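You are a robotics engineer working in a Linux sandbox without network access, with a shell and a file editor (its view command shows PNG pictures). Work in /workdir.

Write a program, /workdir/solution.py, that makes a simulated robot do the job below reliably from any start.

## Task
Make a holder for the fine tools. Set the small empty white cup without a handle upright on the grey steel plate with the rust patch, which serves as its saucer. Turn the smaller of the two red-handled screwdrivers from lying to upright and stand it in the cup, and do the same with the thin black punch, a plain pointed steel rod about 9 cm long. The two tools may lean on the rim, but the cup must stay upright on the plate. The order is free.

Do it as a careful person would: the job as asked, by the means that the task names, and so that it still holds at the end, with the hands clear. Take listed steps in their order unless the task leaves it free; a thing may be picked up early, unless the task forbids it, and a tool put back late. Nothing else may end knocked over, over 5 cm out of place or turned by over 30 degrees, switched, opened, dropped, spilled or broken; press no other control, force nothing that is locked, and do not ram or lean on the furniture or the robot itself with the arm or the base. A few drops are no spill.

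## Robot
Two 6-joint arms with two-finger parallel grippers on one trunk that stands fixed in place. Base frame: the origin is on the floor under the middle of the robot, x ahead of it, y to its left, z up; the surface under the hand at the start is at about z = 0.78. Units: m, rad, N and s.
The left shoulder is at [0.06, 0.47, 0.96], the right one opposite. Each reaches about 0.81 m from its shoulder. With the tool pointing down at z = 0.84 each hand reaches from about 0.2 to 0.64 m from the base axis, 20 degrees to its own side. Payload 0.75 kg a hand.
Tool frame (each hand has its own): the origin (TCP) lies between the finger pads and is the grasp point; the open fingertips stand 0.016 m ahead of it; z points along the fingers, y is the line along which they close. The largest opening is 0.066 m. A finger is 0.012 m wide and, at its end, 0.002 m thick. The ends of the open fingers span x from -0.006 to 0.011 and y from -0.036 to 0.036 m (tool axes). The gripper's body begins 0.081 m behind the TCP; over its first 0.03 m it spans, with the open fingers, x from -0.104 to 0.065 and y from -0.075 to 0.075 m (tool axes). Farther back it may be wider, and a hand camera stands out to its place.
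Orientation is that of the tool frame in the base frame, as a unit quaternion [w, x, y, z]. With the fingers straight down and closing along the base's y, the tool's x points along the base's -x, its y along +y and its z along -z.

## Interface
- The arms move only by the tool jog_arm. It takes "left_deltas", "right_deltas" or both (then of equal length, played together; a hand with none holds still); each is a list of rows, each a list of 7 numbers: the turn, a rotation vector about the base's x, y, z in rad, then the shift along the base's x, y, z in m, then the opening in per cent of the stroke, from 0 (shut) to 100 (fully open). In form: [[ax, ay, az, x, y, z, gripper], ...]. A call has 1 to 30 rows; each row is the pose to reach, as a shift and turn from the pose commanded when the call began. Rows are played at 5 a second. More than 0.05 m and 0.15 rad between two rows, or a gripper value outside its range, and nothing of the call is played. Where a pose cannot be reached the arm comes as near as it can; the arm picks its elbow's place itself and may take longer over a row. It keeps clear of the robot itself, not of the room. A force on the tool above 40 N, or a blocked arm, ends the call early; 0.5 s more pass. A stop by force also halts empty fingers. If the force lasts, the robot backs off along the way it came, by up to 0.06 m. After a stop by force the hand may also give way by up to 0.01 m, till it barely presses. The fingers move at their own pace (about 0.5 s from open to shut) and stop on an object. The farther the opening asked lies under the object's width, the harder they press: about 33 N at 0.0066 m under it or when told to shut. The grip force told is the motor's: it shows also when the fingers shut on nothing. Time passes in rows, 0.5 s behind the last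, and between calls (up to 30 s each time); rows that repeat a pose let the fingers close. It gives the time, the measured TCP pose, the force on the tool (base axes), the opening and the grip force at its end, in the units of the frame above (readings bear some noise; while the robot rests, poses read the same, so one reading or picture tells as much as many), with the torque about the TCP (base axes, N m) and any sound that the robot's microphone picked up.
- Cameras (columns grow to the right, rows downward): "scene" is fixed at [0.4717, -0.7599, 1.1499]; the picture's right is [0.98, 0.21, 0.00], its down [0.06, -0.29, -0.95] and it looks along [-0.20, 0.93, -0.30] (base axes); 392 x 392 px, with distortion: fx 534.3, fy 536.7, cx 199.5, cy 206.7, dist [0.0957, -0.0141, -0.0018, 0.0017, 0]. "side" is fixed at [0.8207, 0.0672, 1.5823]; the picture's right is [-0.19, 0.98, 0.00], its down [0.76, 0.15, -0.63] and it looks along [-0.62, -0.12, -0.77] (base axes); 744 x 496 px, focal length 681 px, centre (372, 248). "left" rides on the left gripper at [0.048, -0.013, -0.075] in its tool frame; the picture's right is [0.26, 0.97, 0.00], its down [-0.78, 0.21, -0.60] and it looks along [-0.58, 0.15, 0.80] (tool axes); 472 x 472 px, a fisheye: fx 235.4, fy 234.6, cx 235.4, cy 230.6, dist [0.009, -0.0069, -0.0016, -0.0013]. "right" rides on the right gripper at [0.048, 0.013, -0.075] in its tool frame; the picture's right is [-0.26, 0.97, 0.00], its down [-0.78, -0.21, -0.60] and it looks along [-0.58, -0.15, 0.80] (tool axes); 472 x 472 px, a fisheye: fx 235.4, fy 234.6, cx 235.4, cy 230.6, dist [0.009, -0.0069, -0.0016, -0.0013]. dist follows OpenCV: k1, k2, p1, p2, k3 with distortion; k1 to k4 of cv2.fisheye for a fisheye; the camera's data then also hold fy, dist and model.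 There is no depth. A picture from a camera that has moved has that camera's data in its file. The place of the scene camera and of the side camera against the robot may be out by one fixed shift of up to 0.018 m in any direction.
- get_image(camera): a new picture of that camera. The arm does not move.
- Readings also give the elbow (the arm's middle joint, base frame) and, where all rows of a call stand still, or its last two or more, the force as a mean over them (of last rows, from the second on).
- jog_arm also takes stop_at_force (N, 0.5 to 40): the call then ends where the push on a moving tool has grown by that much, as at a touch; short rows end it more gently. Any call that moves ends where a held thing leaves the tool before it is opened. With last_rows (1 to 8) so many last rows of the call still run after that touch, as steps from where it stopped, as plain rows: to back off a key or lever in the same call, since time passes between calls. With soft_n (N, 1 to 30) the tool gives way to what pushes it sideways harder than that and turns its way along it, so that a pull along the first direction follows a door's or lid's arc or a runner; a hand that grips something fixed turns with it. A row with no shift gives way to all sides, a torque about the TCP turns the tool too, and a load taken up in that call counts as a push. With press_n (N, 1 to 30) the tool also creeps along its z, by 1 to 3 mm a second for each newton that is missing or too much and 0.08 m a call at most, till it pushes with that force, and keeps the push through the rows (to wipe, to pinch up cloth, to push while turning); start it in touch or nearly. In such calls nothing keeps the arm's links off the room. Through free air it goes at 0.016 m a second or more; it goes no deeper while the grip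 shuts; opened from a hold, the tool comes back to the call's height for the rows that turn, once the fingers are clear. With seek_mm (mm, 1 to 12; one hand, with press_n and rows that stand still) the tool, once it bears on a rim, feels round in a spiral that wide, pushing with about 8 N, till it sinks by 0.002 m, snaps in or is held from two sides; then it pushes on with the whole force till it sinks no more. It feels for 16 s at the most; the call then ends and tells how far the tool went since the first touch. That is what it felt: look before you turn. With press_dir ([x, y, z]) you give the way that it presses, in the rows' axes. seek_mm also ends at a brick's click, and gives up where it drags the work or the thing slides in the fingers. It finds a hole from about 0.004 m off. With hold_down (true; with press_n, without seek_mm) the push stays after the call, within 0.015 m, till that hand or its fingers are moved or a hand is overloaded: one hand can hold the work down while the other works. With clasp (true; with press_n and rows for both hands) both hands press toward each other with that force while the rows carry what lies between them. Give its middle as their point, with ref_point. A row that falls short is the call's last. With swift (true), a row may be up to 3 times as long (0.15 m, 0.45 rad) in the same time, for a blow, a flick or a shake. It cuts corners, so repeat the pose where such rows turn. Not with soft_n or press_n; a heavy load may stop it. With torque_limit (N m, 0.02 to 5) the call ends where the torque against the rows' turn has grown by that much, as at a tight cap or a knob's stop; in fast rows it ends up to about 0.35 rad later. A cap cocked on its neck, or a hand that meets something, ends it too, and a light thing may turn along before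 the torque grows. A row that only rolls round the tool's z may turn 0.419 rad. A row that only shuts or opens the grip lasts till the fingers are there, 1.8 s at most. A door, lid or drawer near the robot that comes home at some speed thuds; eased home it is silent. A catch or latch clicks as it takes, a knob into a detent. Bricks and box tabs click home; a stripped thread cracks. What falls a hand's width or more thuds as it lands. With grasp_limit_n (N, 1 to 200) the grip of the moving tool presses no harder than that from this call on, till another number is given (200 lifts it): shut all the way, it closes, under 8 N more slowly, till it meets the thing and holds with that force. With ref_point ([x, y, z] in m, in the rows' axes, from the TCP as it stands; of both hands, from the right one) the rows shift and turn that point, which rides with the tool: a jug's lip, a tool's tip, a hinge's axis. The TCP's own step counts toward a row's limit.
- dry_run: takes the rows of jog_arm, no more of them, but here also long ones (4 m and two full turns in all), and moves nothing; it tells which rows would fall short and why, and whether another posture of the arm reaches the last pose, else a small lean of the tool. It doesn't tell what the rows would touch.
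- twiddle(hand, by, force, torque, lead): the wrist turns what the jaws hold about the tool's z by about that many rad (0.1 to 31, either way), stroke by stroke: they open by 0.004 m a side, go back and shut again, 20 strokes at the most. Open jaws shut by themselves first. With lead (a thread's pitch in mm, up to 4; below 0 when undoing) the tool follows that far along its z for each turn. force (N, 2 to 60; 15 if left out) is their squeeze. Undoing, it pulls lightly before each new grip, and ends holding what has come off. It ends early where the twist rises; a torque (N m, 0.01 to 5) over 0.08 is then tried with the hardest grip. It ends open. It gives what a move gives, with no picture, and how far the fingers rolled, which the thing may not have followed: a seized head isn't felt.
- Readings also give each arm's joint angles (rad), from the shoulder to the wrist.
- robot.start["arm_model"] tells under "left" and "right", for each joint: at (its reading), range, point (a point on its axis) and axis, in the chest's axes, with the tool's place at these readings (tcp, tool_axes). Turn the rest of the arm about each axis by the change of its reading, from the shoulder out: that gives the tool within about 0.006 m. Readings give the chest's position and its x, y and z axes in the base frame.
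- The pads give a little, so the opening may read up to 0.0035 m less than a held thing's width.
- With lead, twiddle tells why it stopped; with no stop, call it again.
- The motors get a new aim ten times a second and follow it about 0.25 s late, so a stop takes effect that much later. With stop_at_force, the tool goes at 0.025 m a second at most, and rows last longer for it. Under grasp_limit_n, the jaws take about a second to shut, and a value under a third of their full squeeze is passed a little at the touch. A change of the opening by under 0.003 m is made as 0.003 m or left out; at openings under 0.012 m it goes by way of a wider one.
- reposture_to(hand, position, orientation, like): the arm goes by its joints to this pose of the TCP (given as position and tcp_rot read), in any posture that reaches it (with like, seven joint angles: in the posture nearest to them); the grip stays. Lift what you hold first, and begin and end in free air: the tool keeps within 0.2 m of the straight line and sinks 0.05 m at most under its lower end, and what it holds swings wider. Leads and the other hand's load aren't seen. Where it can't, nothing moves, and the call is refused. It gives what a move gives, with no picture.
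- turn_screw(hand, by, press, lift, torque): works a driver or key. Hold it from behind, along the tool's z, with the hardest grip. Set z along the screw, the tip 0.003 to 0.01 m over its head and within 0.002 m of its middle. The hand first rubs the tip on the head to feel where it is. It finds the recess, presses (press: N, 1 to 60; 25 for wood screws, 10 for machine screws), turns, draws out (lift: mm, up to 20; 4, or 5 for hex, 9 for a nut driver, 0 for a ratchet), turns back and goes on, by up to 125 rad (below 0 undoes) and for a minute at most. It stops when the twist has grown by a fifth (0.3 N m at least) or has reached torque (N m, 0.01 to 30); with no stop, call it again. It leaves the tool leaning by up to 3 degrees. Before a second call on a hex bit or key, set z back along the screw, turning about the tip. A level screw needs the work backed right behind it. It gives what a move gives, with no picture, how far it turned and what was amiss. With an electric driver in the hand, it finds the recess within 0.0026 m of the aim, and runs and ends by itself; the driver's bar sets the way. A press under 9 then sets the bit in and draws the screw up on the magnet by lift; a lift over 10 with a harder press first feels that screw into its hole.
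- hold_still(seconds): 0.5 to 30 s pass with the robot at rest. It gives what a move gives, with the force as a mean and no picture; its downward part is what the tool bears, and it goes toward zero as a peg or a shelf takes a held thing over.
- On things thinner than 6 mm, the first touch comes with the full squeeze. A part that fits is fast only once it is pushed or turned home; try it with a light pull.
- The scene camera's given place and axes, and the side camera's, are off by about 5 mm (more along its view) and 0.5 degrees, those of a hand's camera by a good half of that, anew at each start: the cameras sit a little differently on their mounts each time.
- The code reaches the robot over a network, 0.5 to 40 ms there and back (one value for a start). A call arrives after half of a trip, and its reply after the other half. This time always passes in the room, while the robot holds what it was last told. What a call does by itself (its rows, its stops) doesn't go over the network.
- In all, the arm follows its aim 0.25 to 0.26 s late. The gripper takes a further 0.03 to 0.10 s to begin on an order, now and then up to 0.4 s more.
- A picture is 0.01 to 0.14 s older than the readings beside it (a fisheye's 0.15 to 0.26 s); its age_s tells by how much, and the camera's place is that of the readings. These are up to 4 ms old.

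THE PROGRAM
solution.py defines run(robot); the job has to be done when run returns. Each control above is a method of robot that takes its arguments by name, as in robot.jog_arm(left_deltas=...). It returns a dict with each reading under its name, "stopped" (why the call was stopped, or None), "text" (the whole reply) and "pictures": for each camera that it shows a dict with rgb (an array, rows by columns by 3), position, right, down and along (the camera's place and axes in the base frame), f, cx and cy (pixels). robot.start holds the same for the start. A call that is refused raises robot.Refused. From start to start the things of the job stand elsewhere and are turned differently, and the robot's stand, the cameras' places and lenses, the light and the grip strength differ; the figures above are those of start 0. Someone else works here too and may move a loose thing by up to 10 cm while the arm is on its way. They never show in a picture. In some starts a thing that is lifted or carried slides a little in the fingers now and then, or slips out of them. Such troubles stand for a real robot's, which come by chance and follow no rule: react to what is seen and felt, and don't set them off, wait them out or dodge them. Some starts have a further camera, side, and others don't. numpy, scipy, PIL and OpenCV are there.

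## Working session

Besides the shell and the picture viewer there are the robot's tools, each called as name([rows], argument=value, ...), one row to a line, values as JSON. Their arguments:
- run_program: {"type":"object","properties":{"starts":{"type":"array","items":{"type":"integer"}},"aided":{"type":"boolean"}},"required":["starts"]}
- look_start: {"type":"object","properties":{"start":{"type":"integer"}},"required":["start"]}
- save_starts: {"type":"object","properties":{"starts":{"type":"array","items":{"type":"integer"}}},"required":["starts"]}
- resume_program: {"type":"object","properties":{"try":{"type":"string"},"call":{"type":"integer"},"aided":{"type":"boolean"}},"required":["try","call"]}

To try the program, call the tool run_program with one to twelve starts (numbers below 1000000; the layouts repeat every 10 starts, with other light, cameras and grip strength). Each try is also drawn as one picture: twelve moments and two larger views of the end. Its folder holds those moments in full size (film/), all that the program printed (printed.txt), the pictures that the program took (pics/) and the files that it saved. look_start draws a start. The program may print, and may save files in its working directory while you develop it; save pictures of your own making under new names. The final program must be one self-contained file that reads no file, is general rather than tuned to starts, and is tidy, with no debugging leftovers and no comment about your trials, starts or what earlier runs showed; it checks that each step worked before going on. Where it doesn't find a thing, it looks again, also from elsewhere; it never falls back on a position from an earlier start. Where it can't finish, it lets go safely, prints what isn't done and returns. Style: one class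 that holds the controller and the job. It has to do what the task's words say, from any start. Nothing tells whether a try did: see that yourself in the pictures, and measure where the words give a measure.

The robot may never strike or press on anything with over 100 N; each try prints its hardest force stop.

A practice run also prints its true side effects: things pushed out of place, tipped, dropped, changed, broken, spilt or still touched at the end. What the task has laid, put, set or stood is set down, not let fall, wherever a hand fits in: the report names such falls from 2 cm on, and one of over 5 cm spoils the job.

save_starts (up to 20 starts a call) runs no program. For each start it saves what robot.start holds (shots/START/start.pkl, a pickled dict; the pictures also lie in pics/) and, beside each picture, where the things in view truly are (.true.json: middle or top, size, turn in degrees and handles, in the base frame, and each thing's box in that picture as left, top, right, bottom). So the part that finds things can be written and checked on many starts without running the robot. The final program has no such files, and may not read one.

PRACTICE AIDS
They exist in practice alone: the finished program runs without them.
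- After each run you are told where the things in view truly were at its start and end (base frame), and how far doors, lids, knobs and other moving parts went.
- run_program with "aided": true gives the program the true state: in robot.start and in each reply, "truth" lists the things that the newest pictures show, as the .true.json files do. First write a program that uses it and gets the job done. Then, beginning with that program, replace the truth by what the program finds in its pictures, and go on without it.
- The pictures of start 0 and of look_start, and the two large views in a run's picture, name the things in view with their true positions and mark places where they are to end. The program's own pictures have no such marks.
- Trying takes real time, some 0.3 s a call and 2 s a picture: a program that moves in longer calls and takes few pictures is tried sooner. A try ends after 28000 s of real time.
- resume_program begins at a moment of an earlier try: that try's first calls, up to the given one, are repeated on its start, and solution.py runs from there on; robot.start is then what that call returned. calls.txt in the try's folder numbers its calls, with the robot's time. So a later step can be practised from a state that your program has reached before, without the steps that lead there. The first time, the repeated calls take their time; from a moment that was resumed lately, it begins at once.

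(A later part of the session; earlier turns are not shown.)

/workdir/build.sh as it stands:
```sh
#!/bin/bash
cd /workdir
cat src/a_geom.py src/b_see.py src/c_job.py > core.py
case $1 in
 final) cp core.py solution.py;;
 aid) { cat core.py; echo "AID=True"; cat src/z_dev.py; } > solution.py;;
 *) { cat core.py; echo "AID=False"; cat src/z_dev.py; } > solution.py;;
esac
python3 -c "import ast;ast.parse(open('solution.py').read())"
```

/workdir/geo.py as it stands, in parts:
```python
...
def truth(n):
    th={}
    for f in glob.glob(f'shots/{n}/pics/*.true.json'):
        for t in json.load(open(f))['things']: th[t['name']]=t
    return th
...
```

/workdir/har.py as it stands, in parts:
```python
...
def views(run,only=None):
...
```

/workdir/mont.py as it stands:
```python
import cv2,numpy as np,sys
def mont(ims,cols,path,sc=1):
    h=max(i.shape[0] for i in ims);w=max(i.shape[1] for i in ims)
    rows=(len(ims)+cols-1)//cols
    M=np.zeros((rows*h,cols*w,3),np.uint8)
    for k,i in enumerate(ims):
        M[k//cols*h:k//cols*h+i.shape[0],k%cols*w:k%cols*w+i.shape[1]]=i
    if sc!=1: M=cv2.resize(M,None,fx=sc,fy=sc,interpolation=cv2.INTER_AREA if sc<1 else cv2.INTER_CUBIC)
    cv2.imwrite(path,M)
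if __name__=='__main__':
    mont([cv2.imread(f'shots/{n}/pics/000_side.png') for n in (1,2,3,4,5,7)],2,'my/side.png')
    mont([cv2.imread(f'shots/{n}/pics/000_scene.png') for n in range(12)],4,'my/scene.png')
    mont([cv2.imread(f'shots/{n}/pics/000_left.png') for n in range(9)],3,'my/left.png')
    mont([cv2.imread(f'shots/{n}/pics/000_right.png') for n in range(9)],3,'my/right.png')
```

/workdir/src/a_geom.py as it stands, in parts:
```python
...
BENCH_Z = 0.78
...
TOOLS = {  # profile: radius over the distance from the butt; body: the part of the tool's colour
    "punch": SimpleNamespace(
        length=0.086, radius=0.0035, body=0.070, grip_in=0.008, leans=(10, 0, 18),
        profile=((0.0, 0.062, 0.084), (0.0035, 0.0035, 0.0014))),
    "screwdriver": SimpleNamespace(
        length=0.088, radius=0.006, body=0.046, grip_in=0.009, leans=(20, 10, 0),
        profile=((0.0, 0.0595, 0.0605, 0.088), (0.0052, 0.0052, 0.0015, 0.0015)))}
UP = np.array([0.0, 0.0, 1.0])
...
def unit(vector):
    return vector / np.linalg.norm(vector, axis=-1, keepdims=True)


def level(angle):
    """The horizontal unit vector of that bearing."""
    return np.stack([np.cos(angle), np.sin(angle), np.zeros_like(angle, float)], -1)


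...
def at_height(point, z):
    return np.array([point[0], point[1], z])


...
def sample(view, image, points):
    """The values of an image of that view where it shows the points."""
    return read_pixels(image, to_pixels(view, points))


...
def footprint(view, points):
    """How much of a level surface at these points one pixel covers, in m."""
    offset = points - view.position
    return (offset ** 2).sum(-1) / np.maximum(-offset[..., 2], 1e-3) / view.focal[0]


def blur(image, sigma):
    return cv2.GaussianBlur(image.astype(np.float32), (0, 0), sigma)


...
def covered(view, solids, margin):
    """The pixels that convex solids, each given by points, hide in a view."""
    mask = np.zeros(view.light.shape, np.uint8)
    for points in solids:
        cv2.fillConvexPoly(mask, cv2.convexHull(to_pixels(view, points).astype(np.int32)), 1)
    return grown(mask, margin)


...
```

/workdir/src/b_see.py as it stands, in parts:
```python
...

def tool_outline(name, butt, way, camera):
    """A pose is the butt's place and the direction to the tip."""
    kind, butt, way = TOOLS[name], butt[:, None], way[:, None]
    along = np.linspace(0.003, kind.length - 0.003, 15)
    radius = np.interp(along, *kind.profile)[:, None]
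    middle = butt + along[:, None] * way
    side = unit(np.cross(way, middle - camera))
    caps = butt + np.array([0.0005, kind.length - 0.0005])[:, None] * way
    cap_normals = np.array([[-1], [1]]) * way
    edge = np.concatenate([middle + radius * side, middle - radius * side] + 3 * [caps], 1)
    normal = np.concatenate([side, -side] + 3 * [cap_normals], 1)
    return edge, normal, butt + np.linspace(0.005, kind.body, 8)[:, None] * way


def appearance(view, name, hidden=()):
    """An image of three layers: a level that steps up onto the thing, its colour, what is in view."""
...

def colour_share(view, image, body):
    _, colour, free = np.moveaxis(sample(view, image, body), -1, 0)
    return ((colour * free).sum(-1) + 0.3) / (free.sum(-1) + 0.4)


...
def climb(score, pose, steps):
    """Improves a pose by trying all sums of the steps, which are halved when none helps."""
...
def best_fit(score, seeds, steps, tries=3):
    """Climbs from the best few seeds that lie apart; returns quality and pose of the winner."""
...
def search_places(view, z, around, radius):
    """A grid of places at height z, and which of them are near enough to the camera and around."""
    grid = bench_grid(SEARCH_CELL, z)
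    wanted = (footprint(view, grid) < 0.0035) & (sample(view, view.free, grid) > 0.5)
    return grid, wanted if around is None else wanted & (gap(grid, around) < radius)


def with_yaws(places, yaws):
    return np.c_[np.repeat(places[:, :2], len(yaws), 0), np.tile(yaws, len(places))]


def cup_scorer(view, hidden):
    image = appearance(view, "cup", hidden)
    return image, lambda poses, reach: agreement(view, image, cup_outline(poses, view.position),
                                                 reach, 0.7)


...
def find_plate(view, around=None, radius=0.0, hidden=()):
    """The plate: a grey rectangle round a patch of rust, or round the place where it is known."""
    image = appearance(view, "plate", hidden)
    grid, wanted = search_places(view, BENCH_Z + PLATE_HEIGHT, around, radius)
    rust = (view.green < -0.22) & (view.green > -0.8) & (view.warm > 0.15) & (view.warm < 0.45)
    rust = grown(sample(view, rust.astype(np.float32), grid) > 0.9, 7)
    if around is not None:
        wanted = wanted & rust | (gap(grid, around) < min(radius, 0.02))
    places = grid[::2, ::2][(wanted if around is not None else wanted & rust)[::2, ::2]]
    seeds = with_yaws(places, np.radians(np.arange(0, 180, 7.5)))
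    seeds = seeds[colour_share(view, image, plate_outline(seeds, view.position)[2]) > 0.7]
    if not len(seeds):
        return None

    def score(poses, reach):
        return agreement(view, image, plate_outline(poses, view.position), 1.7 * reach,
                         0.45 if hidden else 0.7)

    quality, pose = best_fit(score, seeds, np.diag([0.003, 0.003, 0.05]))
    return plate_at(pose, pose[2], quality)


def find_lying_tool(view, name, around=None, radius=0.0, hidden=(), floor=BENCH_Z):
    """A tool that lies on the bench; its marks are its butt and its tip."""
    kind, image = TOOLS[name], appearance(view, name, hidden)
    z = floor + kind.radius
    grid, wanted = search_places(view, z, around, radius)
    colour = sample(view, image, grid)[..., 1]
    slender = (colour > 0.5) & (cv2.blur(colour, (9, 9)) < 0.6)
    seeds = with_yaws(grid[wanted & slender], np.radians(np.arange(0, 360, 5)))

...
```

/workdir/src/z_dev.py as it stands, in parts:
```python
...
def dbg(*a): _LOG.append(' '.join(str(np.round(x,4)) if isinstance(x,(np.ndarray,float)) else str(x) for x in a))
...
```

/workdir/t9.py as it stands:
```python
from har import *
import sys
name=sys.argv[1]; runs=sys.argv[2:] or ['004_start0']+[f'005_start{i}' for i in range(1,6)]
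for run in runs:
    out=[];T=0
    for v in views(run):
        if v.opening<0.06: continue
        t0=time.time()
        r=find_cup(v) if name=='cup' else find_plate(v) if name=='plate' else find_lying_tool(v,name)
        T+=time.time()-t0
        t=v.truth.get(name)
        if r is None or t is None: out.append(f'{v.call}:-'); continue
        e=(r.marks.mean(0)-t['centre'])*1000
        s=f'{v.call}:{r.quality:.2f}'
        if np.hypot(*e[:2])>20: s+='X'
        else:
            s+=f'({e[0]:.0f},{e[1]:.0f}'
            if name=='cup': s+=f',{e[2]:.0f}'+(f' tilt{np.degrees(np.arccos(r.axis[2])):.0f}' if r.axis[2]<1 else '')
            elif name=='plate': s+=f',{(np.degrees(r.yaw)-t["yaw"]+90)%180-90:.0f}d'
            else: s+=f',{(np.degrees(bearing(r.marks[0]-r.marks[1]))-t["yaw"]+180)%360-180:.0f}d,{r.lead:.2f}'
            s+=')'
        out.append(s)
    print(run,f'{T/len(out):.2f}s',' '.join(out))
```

View /workdir/my/v.png

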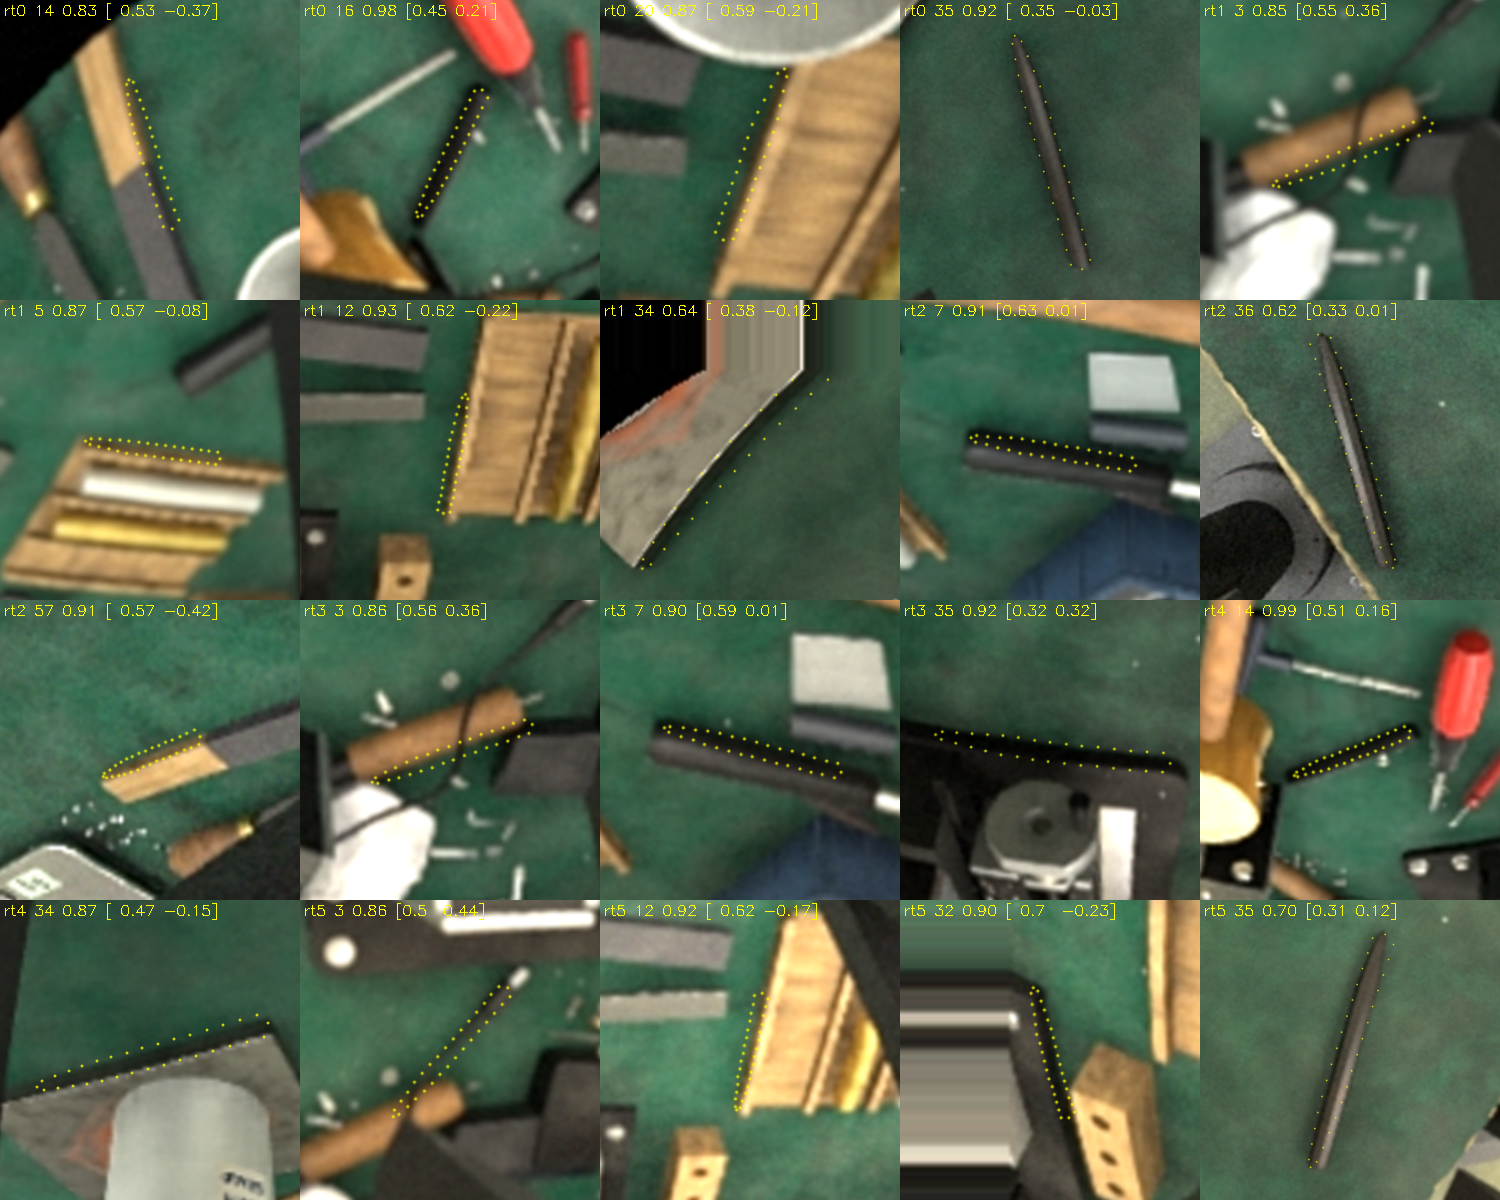

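```bash
cd /workdir && python3 - <<'E'
s=open('src/b_see.py').read()
s=s.replace(s[s.index("def tool_outline"):s.index("def colour_share")],'''def layers(view, hidden, *images):
    """Stacks images with a last layer that tells what neither fingers nor hidden solids cover."""
    return np.dstack([*images, view.free * ~covered(view, hidden, 3)]).astype(np.float32)


def ramp(image, low, high):
    return np.clip((image - low) / (high - low), 0, 1)


''')
s=s.replace('''    image = appearance(view, "cup", hidden)
''','''    white = (np.abs(view.green) < 0.17) & (np.abs(view.warm - 0.12) < 0.2) & (view.light > -0.1)
    image = layers(view, hidden, view.light / 0.25 - np.clip(view.green, 0, 1) / 0.4, white)
''')
s=s.replace('''    image = appearance(view, "plate", hidden)
''','''    grey = (np.abs(view.green + 0.04) < 0.17) & (np.abs(view.warm - 0.14) < 0.14) & (view.light > 0)
    image = layers(view, hidden, -np.clip(view.green, 0, 1) / 0.15, grey)
''')
s=s[:s.index("def find_lying_tool")]+'''def tool_image(view, name, hidden=()):
    """Layers: how much a pixel has the tool's colour, and how much it is not the mat."""
    bare = ramp(view.green, 0.32, 0.06)
    if name == "punch":
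        colour = bare * ramp(view.light, 0.65, 0.3) * ramp(view.green, -0.45, -0.25)
    else:
        colour = ramp(view.green, -0.15, -0.7) * ramp(view.warm + 0.3 * view.green, 0.2, 0.05)
    return layers(view, hidden, colour, bare)


def likeness(view, image, name, butt, way, reach, used=2, front=-np.inf):
    """How well the picture matches the silhouette of a tool, for many butts and ways to the tip.

    The first so many layers of the image are used, and no place with an x under front."""
    kind, coarse = TOOLS[name], reach > 0.0015
    along = np.arange(-0.007, kind.length + 0.008, 0.0066 if coarse else 0.002)[:, None]
    across = (kind.radius + 0.004) * np.linspace(-1, 1, 5 if coarse else 13)
    middle = butt[:, None] + along * way[:, None]
    sight = middle - view.position
    side = unit(np.cross(way[:, None], sight))
    points = middle[:, :, None] + across[:, None] * side[:, :, None]
    soft = 0.5 * reach + 0.7 * np.linalg.norm(sight, axis=-1)[..., None] / view.focal[0]

    def band(offset, low, high):
        return (np.tanh((offset - low) / soft) - np.tanh((offset - high) / soft)) / 2

    radius = np.interp(along, *kind.profile)
    shape = np.stack([band(across, -radius, radius) * band(along, 0, length)
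                      for length in (kind.body, kind.length)[:used]], -1)
    seen = sample(view, image, points)
    weight = seen[..., 2:] * (points[..., :1] > front)
    misfit = (weight * (seen[..., :used] - shape) ** 2).sum((1, 2, 3))
    shown, whole = (weight * shape ** 2).sum((1, 2, 3)), (shape ** 2).sum((1, 2, 3))
    return (shown - misfit) / np.maximum(shown, 0.7 * whole)


def find_lying_tool(view, name, around=None, radius=0.0, hidden=(), front=-np.inf):
    """A tool that lies on the bench; its marks are its butt and its tip."""
    kind, image = TOOLS[name], tool_image(view, name, hidden)
    z = BENCH_Z + kind.radius
    grid, wanted = search_places(view, z, around, radius)
    colour = sample(view, image, grid)[..., 0]
    slender = (colour > 0.5) & (cv2.blur(colour, (9, 9)) < 0.6)
    seeds = with_yaws(grid[wanted & slender], np.radians(np.arange(0, 360, 5)))

    def butt_and_way(poses):
        way = level(poses[:, 2])
        return np.c_[poses[:, :2], np.full(len(poses), z)] - kind.body / 2 * way, way

    def score(poses, reach):
        return likeness(view, image, name, *butt_and_way(poses), reach, front=front)

    butt, way = butt_and_way(seeds)
    body = butt[:, None] + np.linspace(0.1, 0.9, 5)[:, None] * kind.body * way[:, None]
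    seeds = seeds[sample(view, image, body)[..., 0].mean(1) > 0.45]
    if not len(seeds):
        return None
    steps = np.diag([0.002, 0.002, 0.04])
    pose = best_fit(score, seeds, steps)[1]
    steps[:2, :2] = 0.004 * level(pose[2])[:2], 0.001 * level(pose[2] + np.pi / 2)[:2]
    fits = sorted([climb(score, pose + [0, 0, half_turn], steps) for half_turn in (0, np.pi)],
                  key=lambda fit: -fit[0])
    (butt,), (way,) = butt_and_way(fits[0][1][None])
    return SimpleNamespace(marks=np.array([butt, butt + kind.length * way]), quality=fits[0][0],
                           lead=fits[0][0] - fits[1][0])
'''
open('src/b_see.py','w').write(s)
s=open('src/a_geom.py').read()
s=s.replace("body=0.070","body=0.086").replace("body=0.046","body=0.060").replace("(0.0052, 0.0052, 0.0015, 0.0015)","(0.0055, 0.0055, 0.0015, 0.0015)")
open('src/a_geom.py','w').write(s)
s=open('t9.py').read()
s=s.replace("find_lying_tool(v,name)","find_lying_tool(v,name,front=front(run))")
open('t9.py','w').write(s)
open('har.py','a').write('''
def front(run):
    return float([l for l in open(f'runs/{run}/dbg.txt') if ' survey ' in l][0].split()[3])+0.003
''')
E
./build.sh aid; for n in punch screwdriver; do python3 t9.py $n > my/$n.txt & done; wait; python3 t9.py plate > my/plate.txt; tail -n 20 my/{plate,punch,screwdriver}.txt
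```

```text
==> my/plate.txt <==
004_start0 0.07s 3:0.25X 5:0.88(-1,6,1d) 7:0.88(-0,5,1d) 9:- 12:0.69(-2,9,1d) 14:0.94(-0,8,1d) 16:0.94(-0,7,1d) 18:0.93(0,7,1d) 20:0.65(-2,11,1d) 24:0.23X 33:0.70(-1,7,1d) 35:- 54:0.17X 57:-
005_start1 0.07s 3:0.12X 5:0.92(-3,-1,1d) 7:0.93(-2,-1,0d) 9:0.63(-2,1,1d) 12:0.68(-5,4,2d) 14:0.88(-3,3,0d) 16:0.93(-3,2,0d) 18:0.93(-3,3,0d) 20:0.76(-3,6,2d) 23:0.06X 32:0.63(-3,2,0d) 34:- 55:0.28X 58:-
005_start2 0.06s 3:- 5:0.95(-3,-4,1d) 7:0.96(-1,-3,0d) 9:0.32X 12:- 14:0.69(-3,-0,-2d) 16:0.96(-1,0,-0d) 18:0.97(-2,0,-1d) 20:0.88(-1,2,3d) 24:0.26X 33:0.75(-4,0,1d) 36:0.11(-15,1,-27d) 57:0.46(-18,-2,0d) 60:- 84:0.71(-4,0,0d)
005_start3 0.07s 3:0.14X 5:0.95(-1,-3,-0d) 7:0.95(1,-3,-1d) 9:0.37(-9,1,12d) 12:- 14:0.93(1,-1,-0d) 16:0.93(1,-1,-0d) 18:0.96(1,-1,0d) 20:0.93(2,1,-0d) 23:0.49(4,2,0d) 32:0.60(0,-1,0d) 35:- 56:0.13X 59:- 80:0.89(1,-1,-0d)
005_start4 0.07s 3:- 5:0.95(4,-2,0d) 7:- 9:0.32X 12:0.80(5,3,-0d) 14:0.96(3,1,0d) 16:0.95(5,1,0d) 18:0.21X 20:0.93(3,4,1d) 23:0.21(1,-11,5d) 32:0.67(3,2,1d) 34:0.69(5,1,2d) 53:0.92(3,2,0d) 56:-
005_start5 0.07s 3:0.14X 5:0.87(-4,2,-0d) 7:0.95(-3,2,0d) 9:0.26X 12:- 14:0.95(-4,5,-0d) 16:0.95(-3,3,0d) 18:0.95(-4,3,1d) 20:0.47X 23:0.12X 32:0.68(-4,3,0d) 35:- 58:0.69(-5,3,1d) 61:-

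==> my/punch.txt <==
004_start0 0.59s 3:0.91(-4,6,1d,0.04) 5:0.98(-8,9,1d,0.02) 7:0.96(-4,6,1d,0.04) 9:0.95(-3,6,1d,0.09) 12:0.90(-3,7,1d,0.06) 14:0.97(-5,8,-179d,0.00) 16:0.97(-2,6,1d,0.01) 18:0.93(-2,6,1d,0.09) 20:0.52X 24:0.53X 33:0.94(-2,6,1d,0.01) 35:0.92(-3,6,1d,0.10) 54:0.73X 57:0.58X
005_start1 0.63s 3:0.61X 5:0.60X 7:0.43X 9:0.89(-4,3,179d,0.02) 12:0.72X 14:0.66X 16:0.73X 18:0.74(2,-1,178d,0.01) 20:0.53X 23:0.64X 32:0.57X 34:0.79(2,-2,179d,0.02) 55:0.72X 58:0.56X
005_start2 0.59s 3:0.94(-2,2,-0d,0.00) 5:0.94(-4,-3,-180d,0.01) 7:0.90(-3,1,0d,0.03) 9:0.90(-3,1,0d,0.03) 12:0.88(-2,1,-1d,0.02) 14:0.87(-3,0,0d,0.02) 16:0.81(-3,-0,-0d,0.04) 18:0.68X 20:0.94(-4,-1,0d,0.05) 24:0.58X 33:0.43X 36:0.76(-3,-0,0d,0.03) 57:0.69X 60:0.58X 84:0.47X
005_start3 0.65s 3:0.72(8,3,6d,0.04) 5:0.62X 7:0.51X 9:0.60X 12:0.66X 14:0.82X 16:0.67X 18:0.67X 20:0.62X 23:0.56X 32:0.57X 35:0.58X 56:0.65X 59:0.59X 80:0.64X
005_start4 0.58s 3:0.82(0,2,-0d,0.02) 5:0.80(2,1,-1d,0.03) 7:0.84(2,2,-0d,0.03) 9:0.76(2,2,-0d,0.02) 12:0.87(2,3,0d,0.02) 14:0.83(2,2,-0d,0.03) 16:0.85(3,2,-0d,0.05) 18:0.83(2,2,-1d,0.03) 20:0.47X 23:0.44X 32:0.77X 34:0.87(3,2,-0d,0.03) 53:0.76X 56:0.57X
005_start5 0.68s 3:0.67X 5:0.63X 7:0.60X 9:0.71X 12:0.62X 14:0.61X 16:0.60(-5,3,1d,0.01) 18:0.66X 20:0.59X 23:0.40X 32:0.75(-0,5,172d,0.02) 35:0.73X 58:0.58X 61:0.65X

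==> my/screwdriver.txt <==
004_start0 0.09s 3:0.77(-6,7,1d,0.03) 5:0.78(-5,6,1d,0.04) 7:0.40X 9:0.79(-6,5,1d,0.04) 12:- 14:0.28X 16:0.66(-6,4,-0d,0.02) 18:0.66(-5,5,1d,0.02) 20:- 24:- 33:0.48X 35:- 54:- 57:0.82(-5,6,2d,0.05)
005_start1 0.07s 3:0.71(-5,2,1d,0.02) 5:0.74(-3,2,1d,0.03) 7:0.23X 9:0.73(-4,2,1d,0.04) 12:- 14:0.29X 16:0.70(-3,-2,-0d,0.02) 18:0.70(-3,0,0d,0.02) 20:- 23:- 32:- 34:- 55:- 58:0.81(-3,1,1d,0.04)
005_start2 0.09s 3:0.78X 5:0.83(-2,0,0d,0.05) 7:0.19X 9:0.77(-2,0,1d,0.04) 12:- 14:0.28X 16:0.77(-4,-5,-1d,0.02) 18:0.81(-6,-3,2d,0.03) 20:- 24:- 33:0.45X 36:- 57:- 60:0.85(-1,1,1d,0.05) 84:0.23X
005_start3 0.08s 3:0.70(3,1,0d,0.01) 5:0.74(4,0,-0d,0.02) 7:0.83X 9:0.72(3,0,-0d,0.02) 12:- 14:0.30X 16:0.64X 18:0.66(2,1,0d,0.02) 20:- 23:- 32:- 35:0.43X 56:- 59:0.80(4,1,0d,0.04) 80:0.10X
005_start4 0.09s 3:0.66X 5:0.77(3,3,1d,0.03) 7:0.78(3,3,0d,0.04) 9:0.78(2,3,2d,0.02) 12:- 14:0.68(4,2,-1d,0.02) 16:0.72(3,1,-0d,0.02) 18:0.16X 20:- 23:- 32:- 34:0.41X 53:- 56:0.82(3,3,1d,0.04)
005_start5 0.10s 3:0.66X 5:0.68(-5,3,1d,0.01) 7:0.46X 9:0.63X 12:- 14:0.30X 16:0.31X 18:0.69(-6,-1,-0d,0.02) 20:- 23:- 32:0.60X 35:- 58:0.38X 61:0.76(-5,4,1d,0.02)
```

```bash
cd /workdir && cat > t11.py <<'E'
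from har import *
import sys
name=sys.argv[1]; ims=[]
for spec in sys.argv[2:]:
    run,ids=spec.split(':')
    for v in views(run,[int(i) for i in ids.split(',')]):
        r=find_lying_tool(v,name,front=front(run)); im=tool_image(v,name)
        t=v.truth[name]; 
        for c,w in ((at_height(t['centre'],0.78+TOOLS[name].radius),-level(np.radians(t['yaw']))),(r.marks.mean(0),unit(r.marks[1]-r.marks[0]))):
            n=np.cross(UP,w); s,a=np.meshgrid(np.arange(-0.06,0.06,0.0005),np.arange(-0.02,0.02,0.0005))
            P=c+s[...,None]*w+a[...,None]*n
            A=np.clip(sample(v,v.rgb,P)[...,::-1]*1.5,0,255).astype(np.uint8); B=(sample(v,im,P)*[255,160,60]).astype(np.uint8)
            cv2.putText(A,f'{run[-3:]} {v.call} {r.quality:.2f} {c[:2].round(2)}',(3,12),0,0.45,(0,255,255),1)
            ims.append(np.vstack([A,B]))
mont(ims,6,'my/v.png')
E
python3 t11.py punch 005_start1:9,18,34,12 005_start3:3,5,9,14,35 005_start5:3,9,16,35 005_start2:36 005_start4:32
```

```text
(no output)
```

View /workdir/my/v.png

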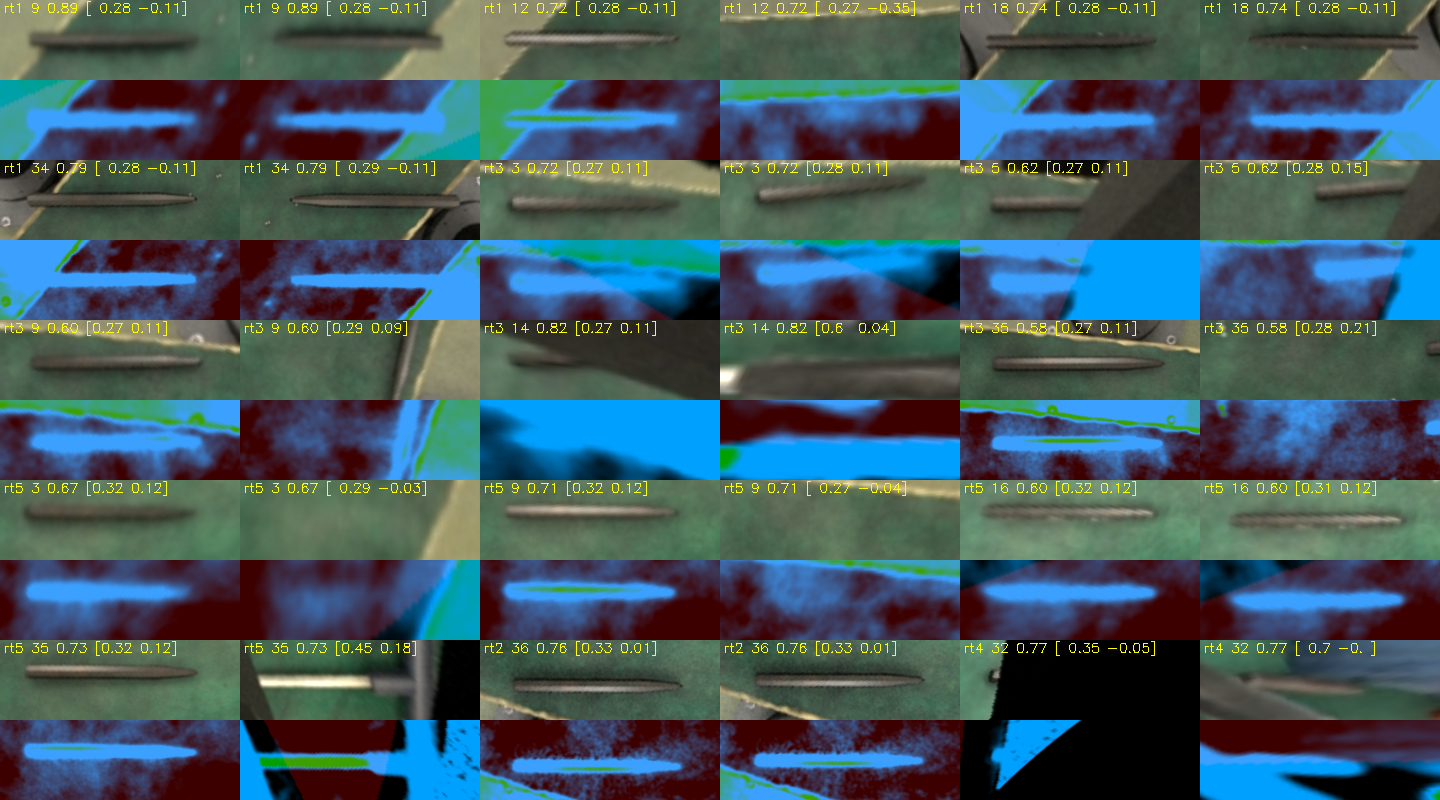

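```bash
cd /workdir && python3 - <<'E'
s=open('src/b_see.py').read()
s=s.replace(s[s.index("def tool_image"):s.index("def find_lying_tool")],'''def tool_image(view, name, hidden=()):
    """Layers: three colour measures; the colour of the tool's body; that of any part of it."""
    grey = ramp(np.abs(view.green + 0.02), 0.24, 0.1) * ramp(np.abs(view.warm - 0.1), 0.3, 0.18)
    if name == "punch":
        body = anywhere = grey * ramp(view.light, 0.95, 0.65)
    else:
        body = ramp(view.green, -0.15, -0.55) * ramp(view.warm + 0.3 * view.green, 0.2, 0.05)
        anywhere = np.maximum(body, grey * ramp(view.light, 0.1, 0.4))
    return layers(view, hidden, view.green / 0.15, view.warm / 0.15, view.light / 0.4,
                  body, anywhere)


def likeness(view, image, name, butt, way, reach, least_seen=0.75, on_mat=False):
    """How well the picture matches the silhouette of a tool, for many butts and ways to the tip.

    A pixel counts as tool if it has the tool's colour and differs from both flanks beside it."""
    kind, coarse = TOOLS[name], reach > 0.0015
    along = np.arange(-0.007, kind.length + 0.008, 0.0066 if coarse else 0.002)[:, None]
    across = (kind.radius + 0.0045) * np.linspace(-1, 1, 5 if coarse else 13)
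    middle = butt[:, None] + along * way[:, None]
    sight = middle - view.position
    side = unit(np.cross(way[:, None], sight))
    soft = 0.5 * reach + 0.7 * np.linalg.norm(sight, axis=-1)[..., None] / view.focal[0]
    seen = sample(view, image, middle[:, :, None] + across[:, None] * side[:, :, None])
    colour, flanks = seen[..., :3], seen[:, :, [0, -1], :3]
    contrast = np.linalg.norm(colour[:, :, :, None] - flanks[:, :, None], axis=-1).min(-1)
    found = seen[..., 4] * ramp(contrast, 0.4, 1.3)

    def band(offset, low, high):
        return (np.tanh((offset - low) / soft) - np.tanh((offset - high) / soft)) / 2

    radius = np.interp(along, *kind.profile)
    shape = band(across, -radius, radius) * band(along, 0, kind.length)
    stress = np.where((along < 0.006) | (along > kind.length - 0.02), 2.0, 1.0)
    free = seen[..., 5].min(2, keepdims=True)
    shown, whole = (free * stress * shape ** 2).sum((1, 2)), (stress * shape ** 2).sum((1, 2))
    misfit = (free * stress * (found - shape) ** 2).sum((1, 2))
    score = (shown - misfit) / np.maximum(shown, least_seen * whole)
    body = free[..., 0] * (np.abs(along[:, 0] - kind.body / 2) < 0.4 * kind.body)
    score -= ramp((body * seen[:, :, len(across) // 2, 3]).sum(1) / (body.sum(1) + 0.1), 0.7, 0.2)
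    if on_mat:
        score -= 0.6 * ramp((flanks[..., 0] > 0.6).mean((1, 2)), 0.8, 0.3)
    return score


''')
s=s.replace("hidden=(), front=-np.inf):","hidden=()):").replace("reach, front=front)","reach, on_mat=True)")
s=s.replace("colour = sample(view, image, grid)[..., 0]","colour = sample(view, image, grid)[..., 3]").replace("sample(view, image, body)[..., 0].mean(1) > 0.45","sample(view, image, body)[..., 3].mean(1) > 0.55")
s=s.replace("cv2.blur(colour, (9, 9)) < 0.6","cv2.blur(colour, (7, 7)) < 0.7")
open('src/b_see.py','w').write(s)
E
sed -i 's/,front=front(run))/)/' t9.py t11.py; sed -i 's/(sample(v,im,P)\*/(sample(v,im,P)[...,3:]*/' t11.py
./build.sh aid; for n in punch screwdriver; do python3 t9.py $n > my/$n.txt & done; wait; tail -n 20 my/{punch,screwdriver}.txt
```

```text
==> my/punch.txt <==
004_start0 0.80s 3:0.73(-12,12,-179d,0.00) 5:0.90(-7,9,1d,0.04) 7:0.94(-6,8,1d,0.06) 9:0.91(-2,6,1d,0.07) 12:0.93(-3,7,1d,0.04) 14:0.91X 16:0.88X 18:0.94(-2,6,1d,0.09) 20:0.43X 24:0.07X 33:0.82(1,4,1d,0.05) 35:0.96(-3,6,1d,0.11) 54:0.71X 57:0.68X
005_start1 0.73s 3:0.65X 5:0.72X 7:0.68X 9:0.93(-1,1,-1d,0.08) 12:0.92(-1,0,-0d,0.04) 14:0.87X 16:0.91X 18:0.93(-2,2,-1d,0.16) 20:0.07X 23:0.18X 32:0.69X 34:0.85(-1,0,-0d,0.12) 55:0.42X 58:0.69X
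005_start2 0.77s 3:0.88(-4,-4,180d,0.00) 5:0.81(-1,4,2d,0.03) 7:0.97(-3,1,0d,0.02) 9:0.95(-3,1,0d,0.06) 12:0.86(-2,2,-1d,0.04) 14:0.91(-4,-3,1d,0.05) 16:0.96(-3,-1,-0d,0.07) 18:0.93(-3,1,0d,0.09) 20:0.93(-3,-0,1d,0.09) 24:0.20X 33:0.59X 36:0.95(-2,0,0d,0.10) 57:0.54X 60:0.69X 84:0.70X
005_start3 0.77s 3:0.76X 5:0.68X 7:0.61X 9:0.90(2,0,0d,0.02) 12:0.34X 14:0.86X 16:0.84X 18:0.77X 20:0.77X 23:0.48X 32:0.66X 35:0.92(2,0,0d,0.05) 56:0.73X 59:0.64X 80:0.53X
005_start4 0.79s 3:0.95(0,3,-0d,0.04) 5:0.96(1,2,-0d,0.03) 7:0.95(2,2,-0d,0.03) 9:0.93(2,2,-0d,0.02) 12:0.93(1,3,0d,0.02) 14:0.96(2,2,-0d,0.04) 16:0.92(3,2,-0d,0.02) 18:0.93(2,2,-1d,0.02) 20:0.60X 23:0.69X 32:0.45X 34:0.90(2,2,-0d,0.04) 53:0.69X 56:0.49X
005_start5 0.82s 3:0.94(-5,3,0d,0.06) 5:0.74X 7:0.61X 9:0.94(-5,2,0d,0.07) 12:0.78(-3,1,-0d,0.03) 14:0.89(-4,3,-2d,0.02) 16:0.94(-5,2,1d,0.01) 18:0.94(-6,2,0d,0.03) 20:0.50X 23:0.68X 32:0.59X 35:0.96(-5,3,0d,0.12) 58:0.66X 61:0.65X

==> my/screwdriver.txt <==
004_start0 0.18s 3:0.93(-6,7,2d,0.14) 5:0.95(-5,6,2d,0.16) 7:0.58X 9:0.96(-6,6,2d,0.11) 12:- 14:0.45X 16:0.96(-7,4,2d,0.12) 18:0.95(-6,5,2d,0.12) 20:- 24:- 33:0.59X 35:- 54:- 57:0.92(-5,6,1d,0.14)
005_start1 0.16s 3:0.92(-4,2,1d,0.15) 5:0.94(-4,2,1d,0.14) 7:0.54X 9:0.92(-4,1,1d,0.07) 12:- 14:0.42X 16:0.95(-4,-2,1d,0.11) 18:0.95(-3,0,1d,0.12) 20:- 23:- 32:- 34:- 55:- 58:0.95(-4,2,1d,0.16)
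005_start2 0.16s 3:0.92(-2,1,0d,0.14) 5:0.95(-2,0,1d,0.13) 7:0.50X 9:0.94(-2,0,1d,0.09) 12:- 14:0.40X 16:0.98(-2,-2,1d,0.11) 18:0.60(-4,-2,0d,0.08) 20:- 24:- 33:0.52X 36:- 57:- 60:0.91(-1,1,-0d,0.13) 84:0.05X
005_start3 0.18s 3:0.92(3,1,-0d,0.14) 5:0.95(4,1,0d,0.15) 7:-0.13X 9:0.96(3,-0,0d,0.12) 12:- 14:0.42X 16:0.94(1,1,1d,0.11) 18:0.98(2,1,0d,0.12) 20:- 23:- 32:- 35:0.29X 56:- 59:0.94(4,1,-0d,0.14) 80:-0.26X
005_start4 0.16s 3:0.84X 5:0.96(3,3,1d,0.15) 7:0.97(3,3,1d,0.15) 9:0.84(1,2,3d,0.08) 12:- 14:0.92(3,2,1d,0.06) 16:0.96(3,1,0d,0.13) 18:- 20:- 23:- 32:- 34:0.42X 53:- 56:0.95(3,3,1d,0.14)
005_start5 0.18s 3:0.93(-6,4,1d,0.14) 5:0.95(-5,3,1d,0.14) 7:0.52X 9:0.95(-6,3,2d,0.12) 12:- 14:0.42X 16:0.43X 18:0.73(-4,-3,-6d,0.07) 20:- 23:- 32:0.12X 35:- 58:0.59X 61:0.94(-5,4,1d,0.15)
```

```bash
cd /workdir && cat > t11.py <<'E'
from har import *
import sys
name=sys.argv[1]; ims=[]
for spec in sys.argv[2:]:
    run,ids=spec.split(':')
    for v in views(run,[int(i) for i in ids.split(',')]):
        r=find_lying_tool(v,name)
        c,w=(r.marks.mean(0),unit(r.marks[1]-r.marks[0]))
        n=np.cross(UP,w); s,a=np.meshgrid(np.arange(-0.06,0.06,0.0005),np.arange(-0.025,0.025,0.0005))
        P=c+s[...,None]*w+a[...,None]*n
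        A=np.clip(sample(v,v.rgb,P)[...,::-1]*1.5,0,255).astype(np.uint8)
        L=sample(v,v.light,np.linspace(*r.marks,20)[2:-4])
        cv2.putText(A,f'{run[-3:]} {v.call} {r.quality:.2f} {c[:2].round(2)}',(3,12),0,0.45,(0,255,255),1)
        cv2.putText(A,f'L {np.median(L):.2f} fp {footprint(v,c)*1000:.1f}',(3,95),0,0.45,(0,255,255),1)
        ims.append(A)
mont(ims,6,sys.argv[1]=='punch' and 'my/v.png' or 'my/w.png')
E
python3 t11.py punch 004_start0:3,5,12,14,16,35,54,57 005_start1:5,14,16,32,34,58 005_start2:3,5,36,84 005_start3:3,14,16,18,20,56 005_start4:3,23,34,53 005_start5:5,12 & python3 t11.py screwdriver 005_start4:3 004_start0:7,33 005_start5:58,18 005_start2:18; wait; python3 -c "
import cv2,numpy as np
cv2.imwrite('my/v.png',np.vstack([cv2.imread('my/v.png'),cv2.imread('my/w.png')]))"
```

```text
(no output)
```

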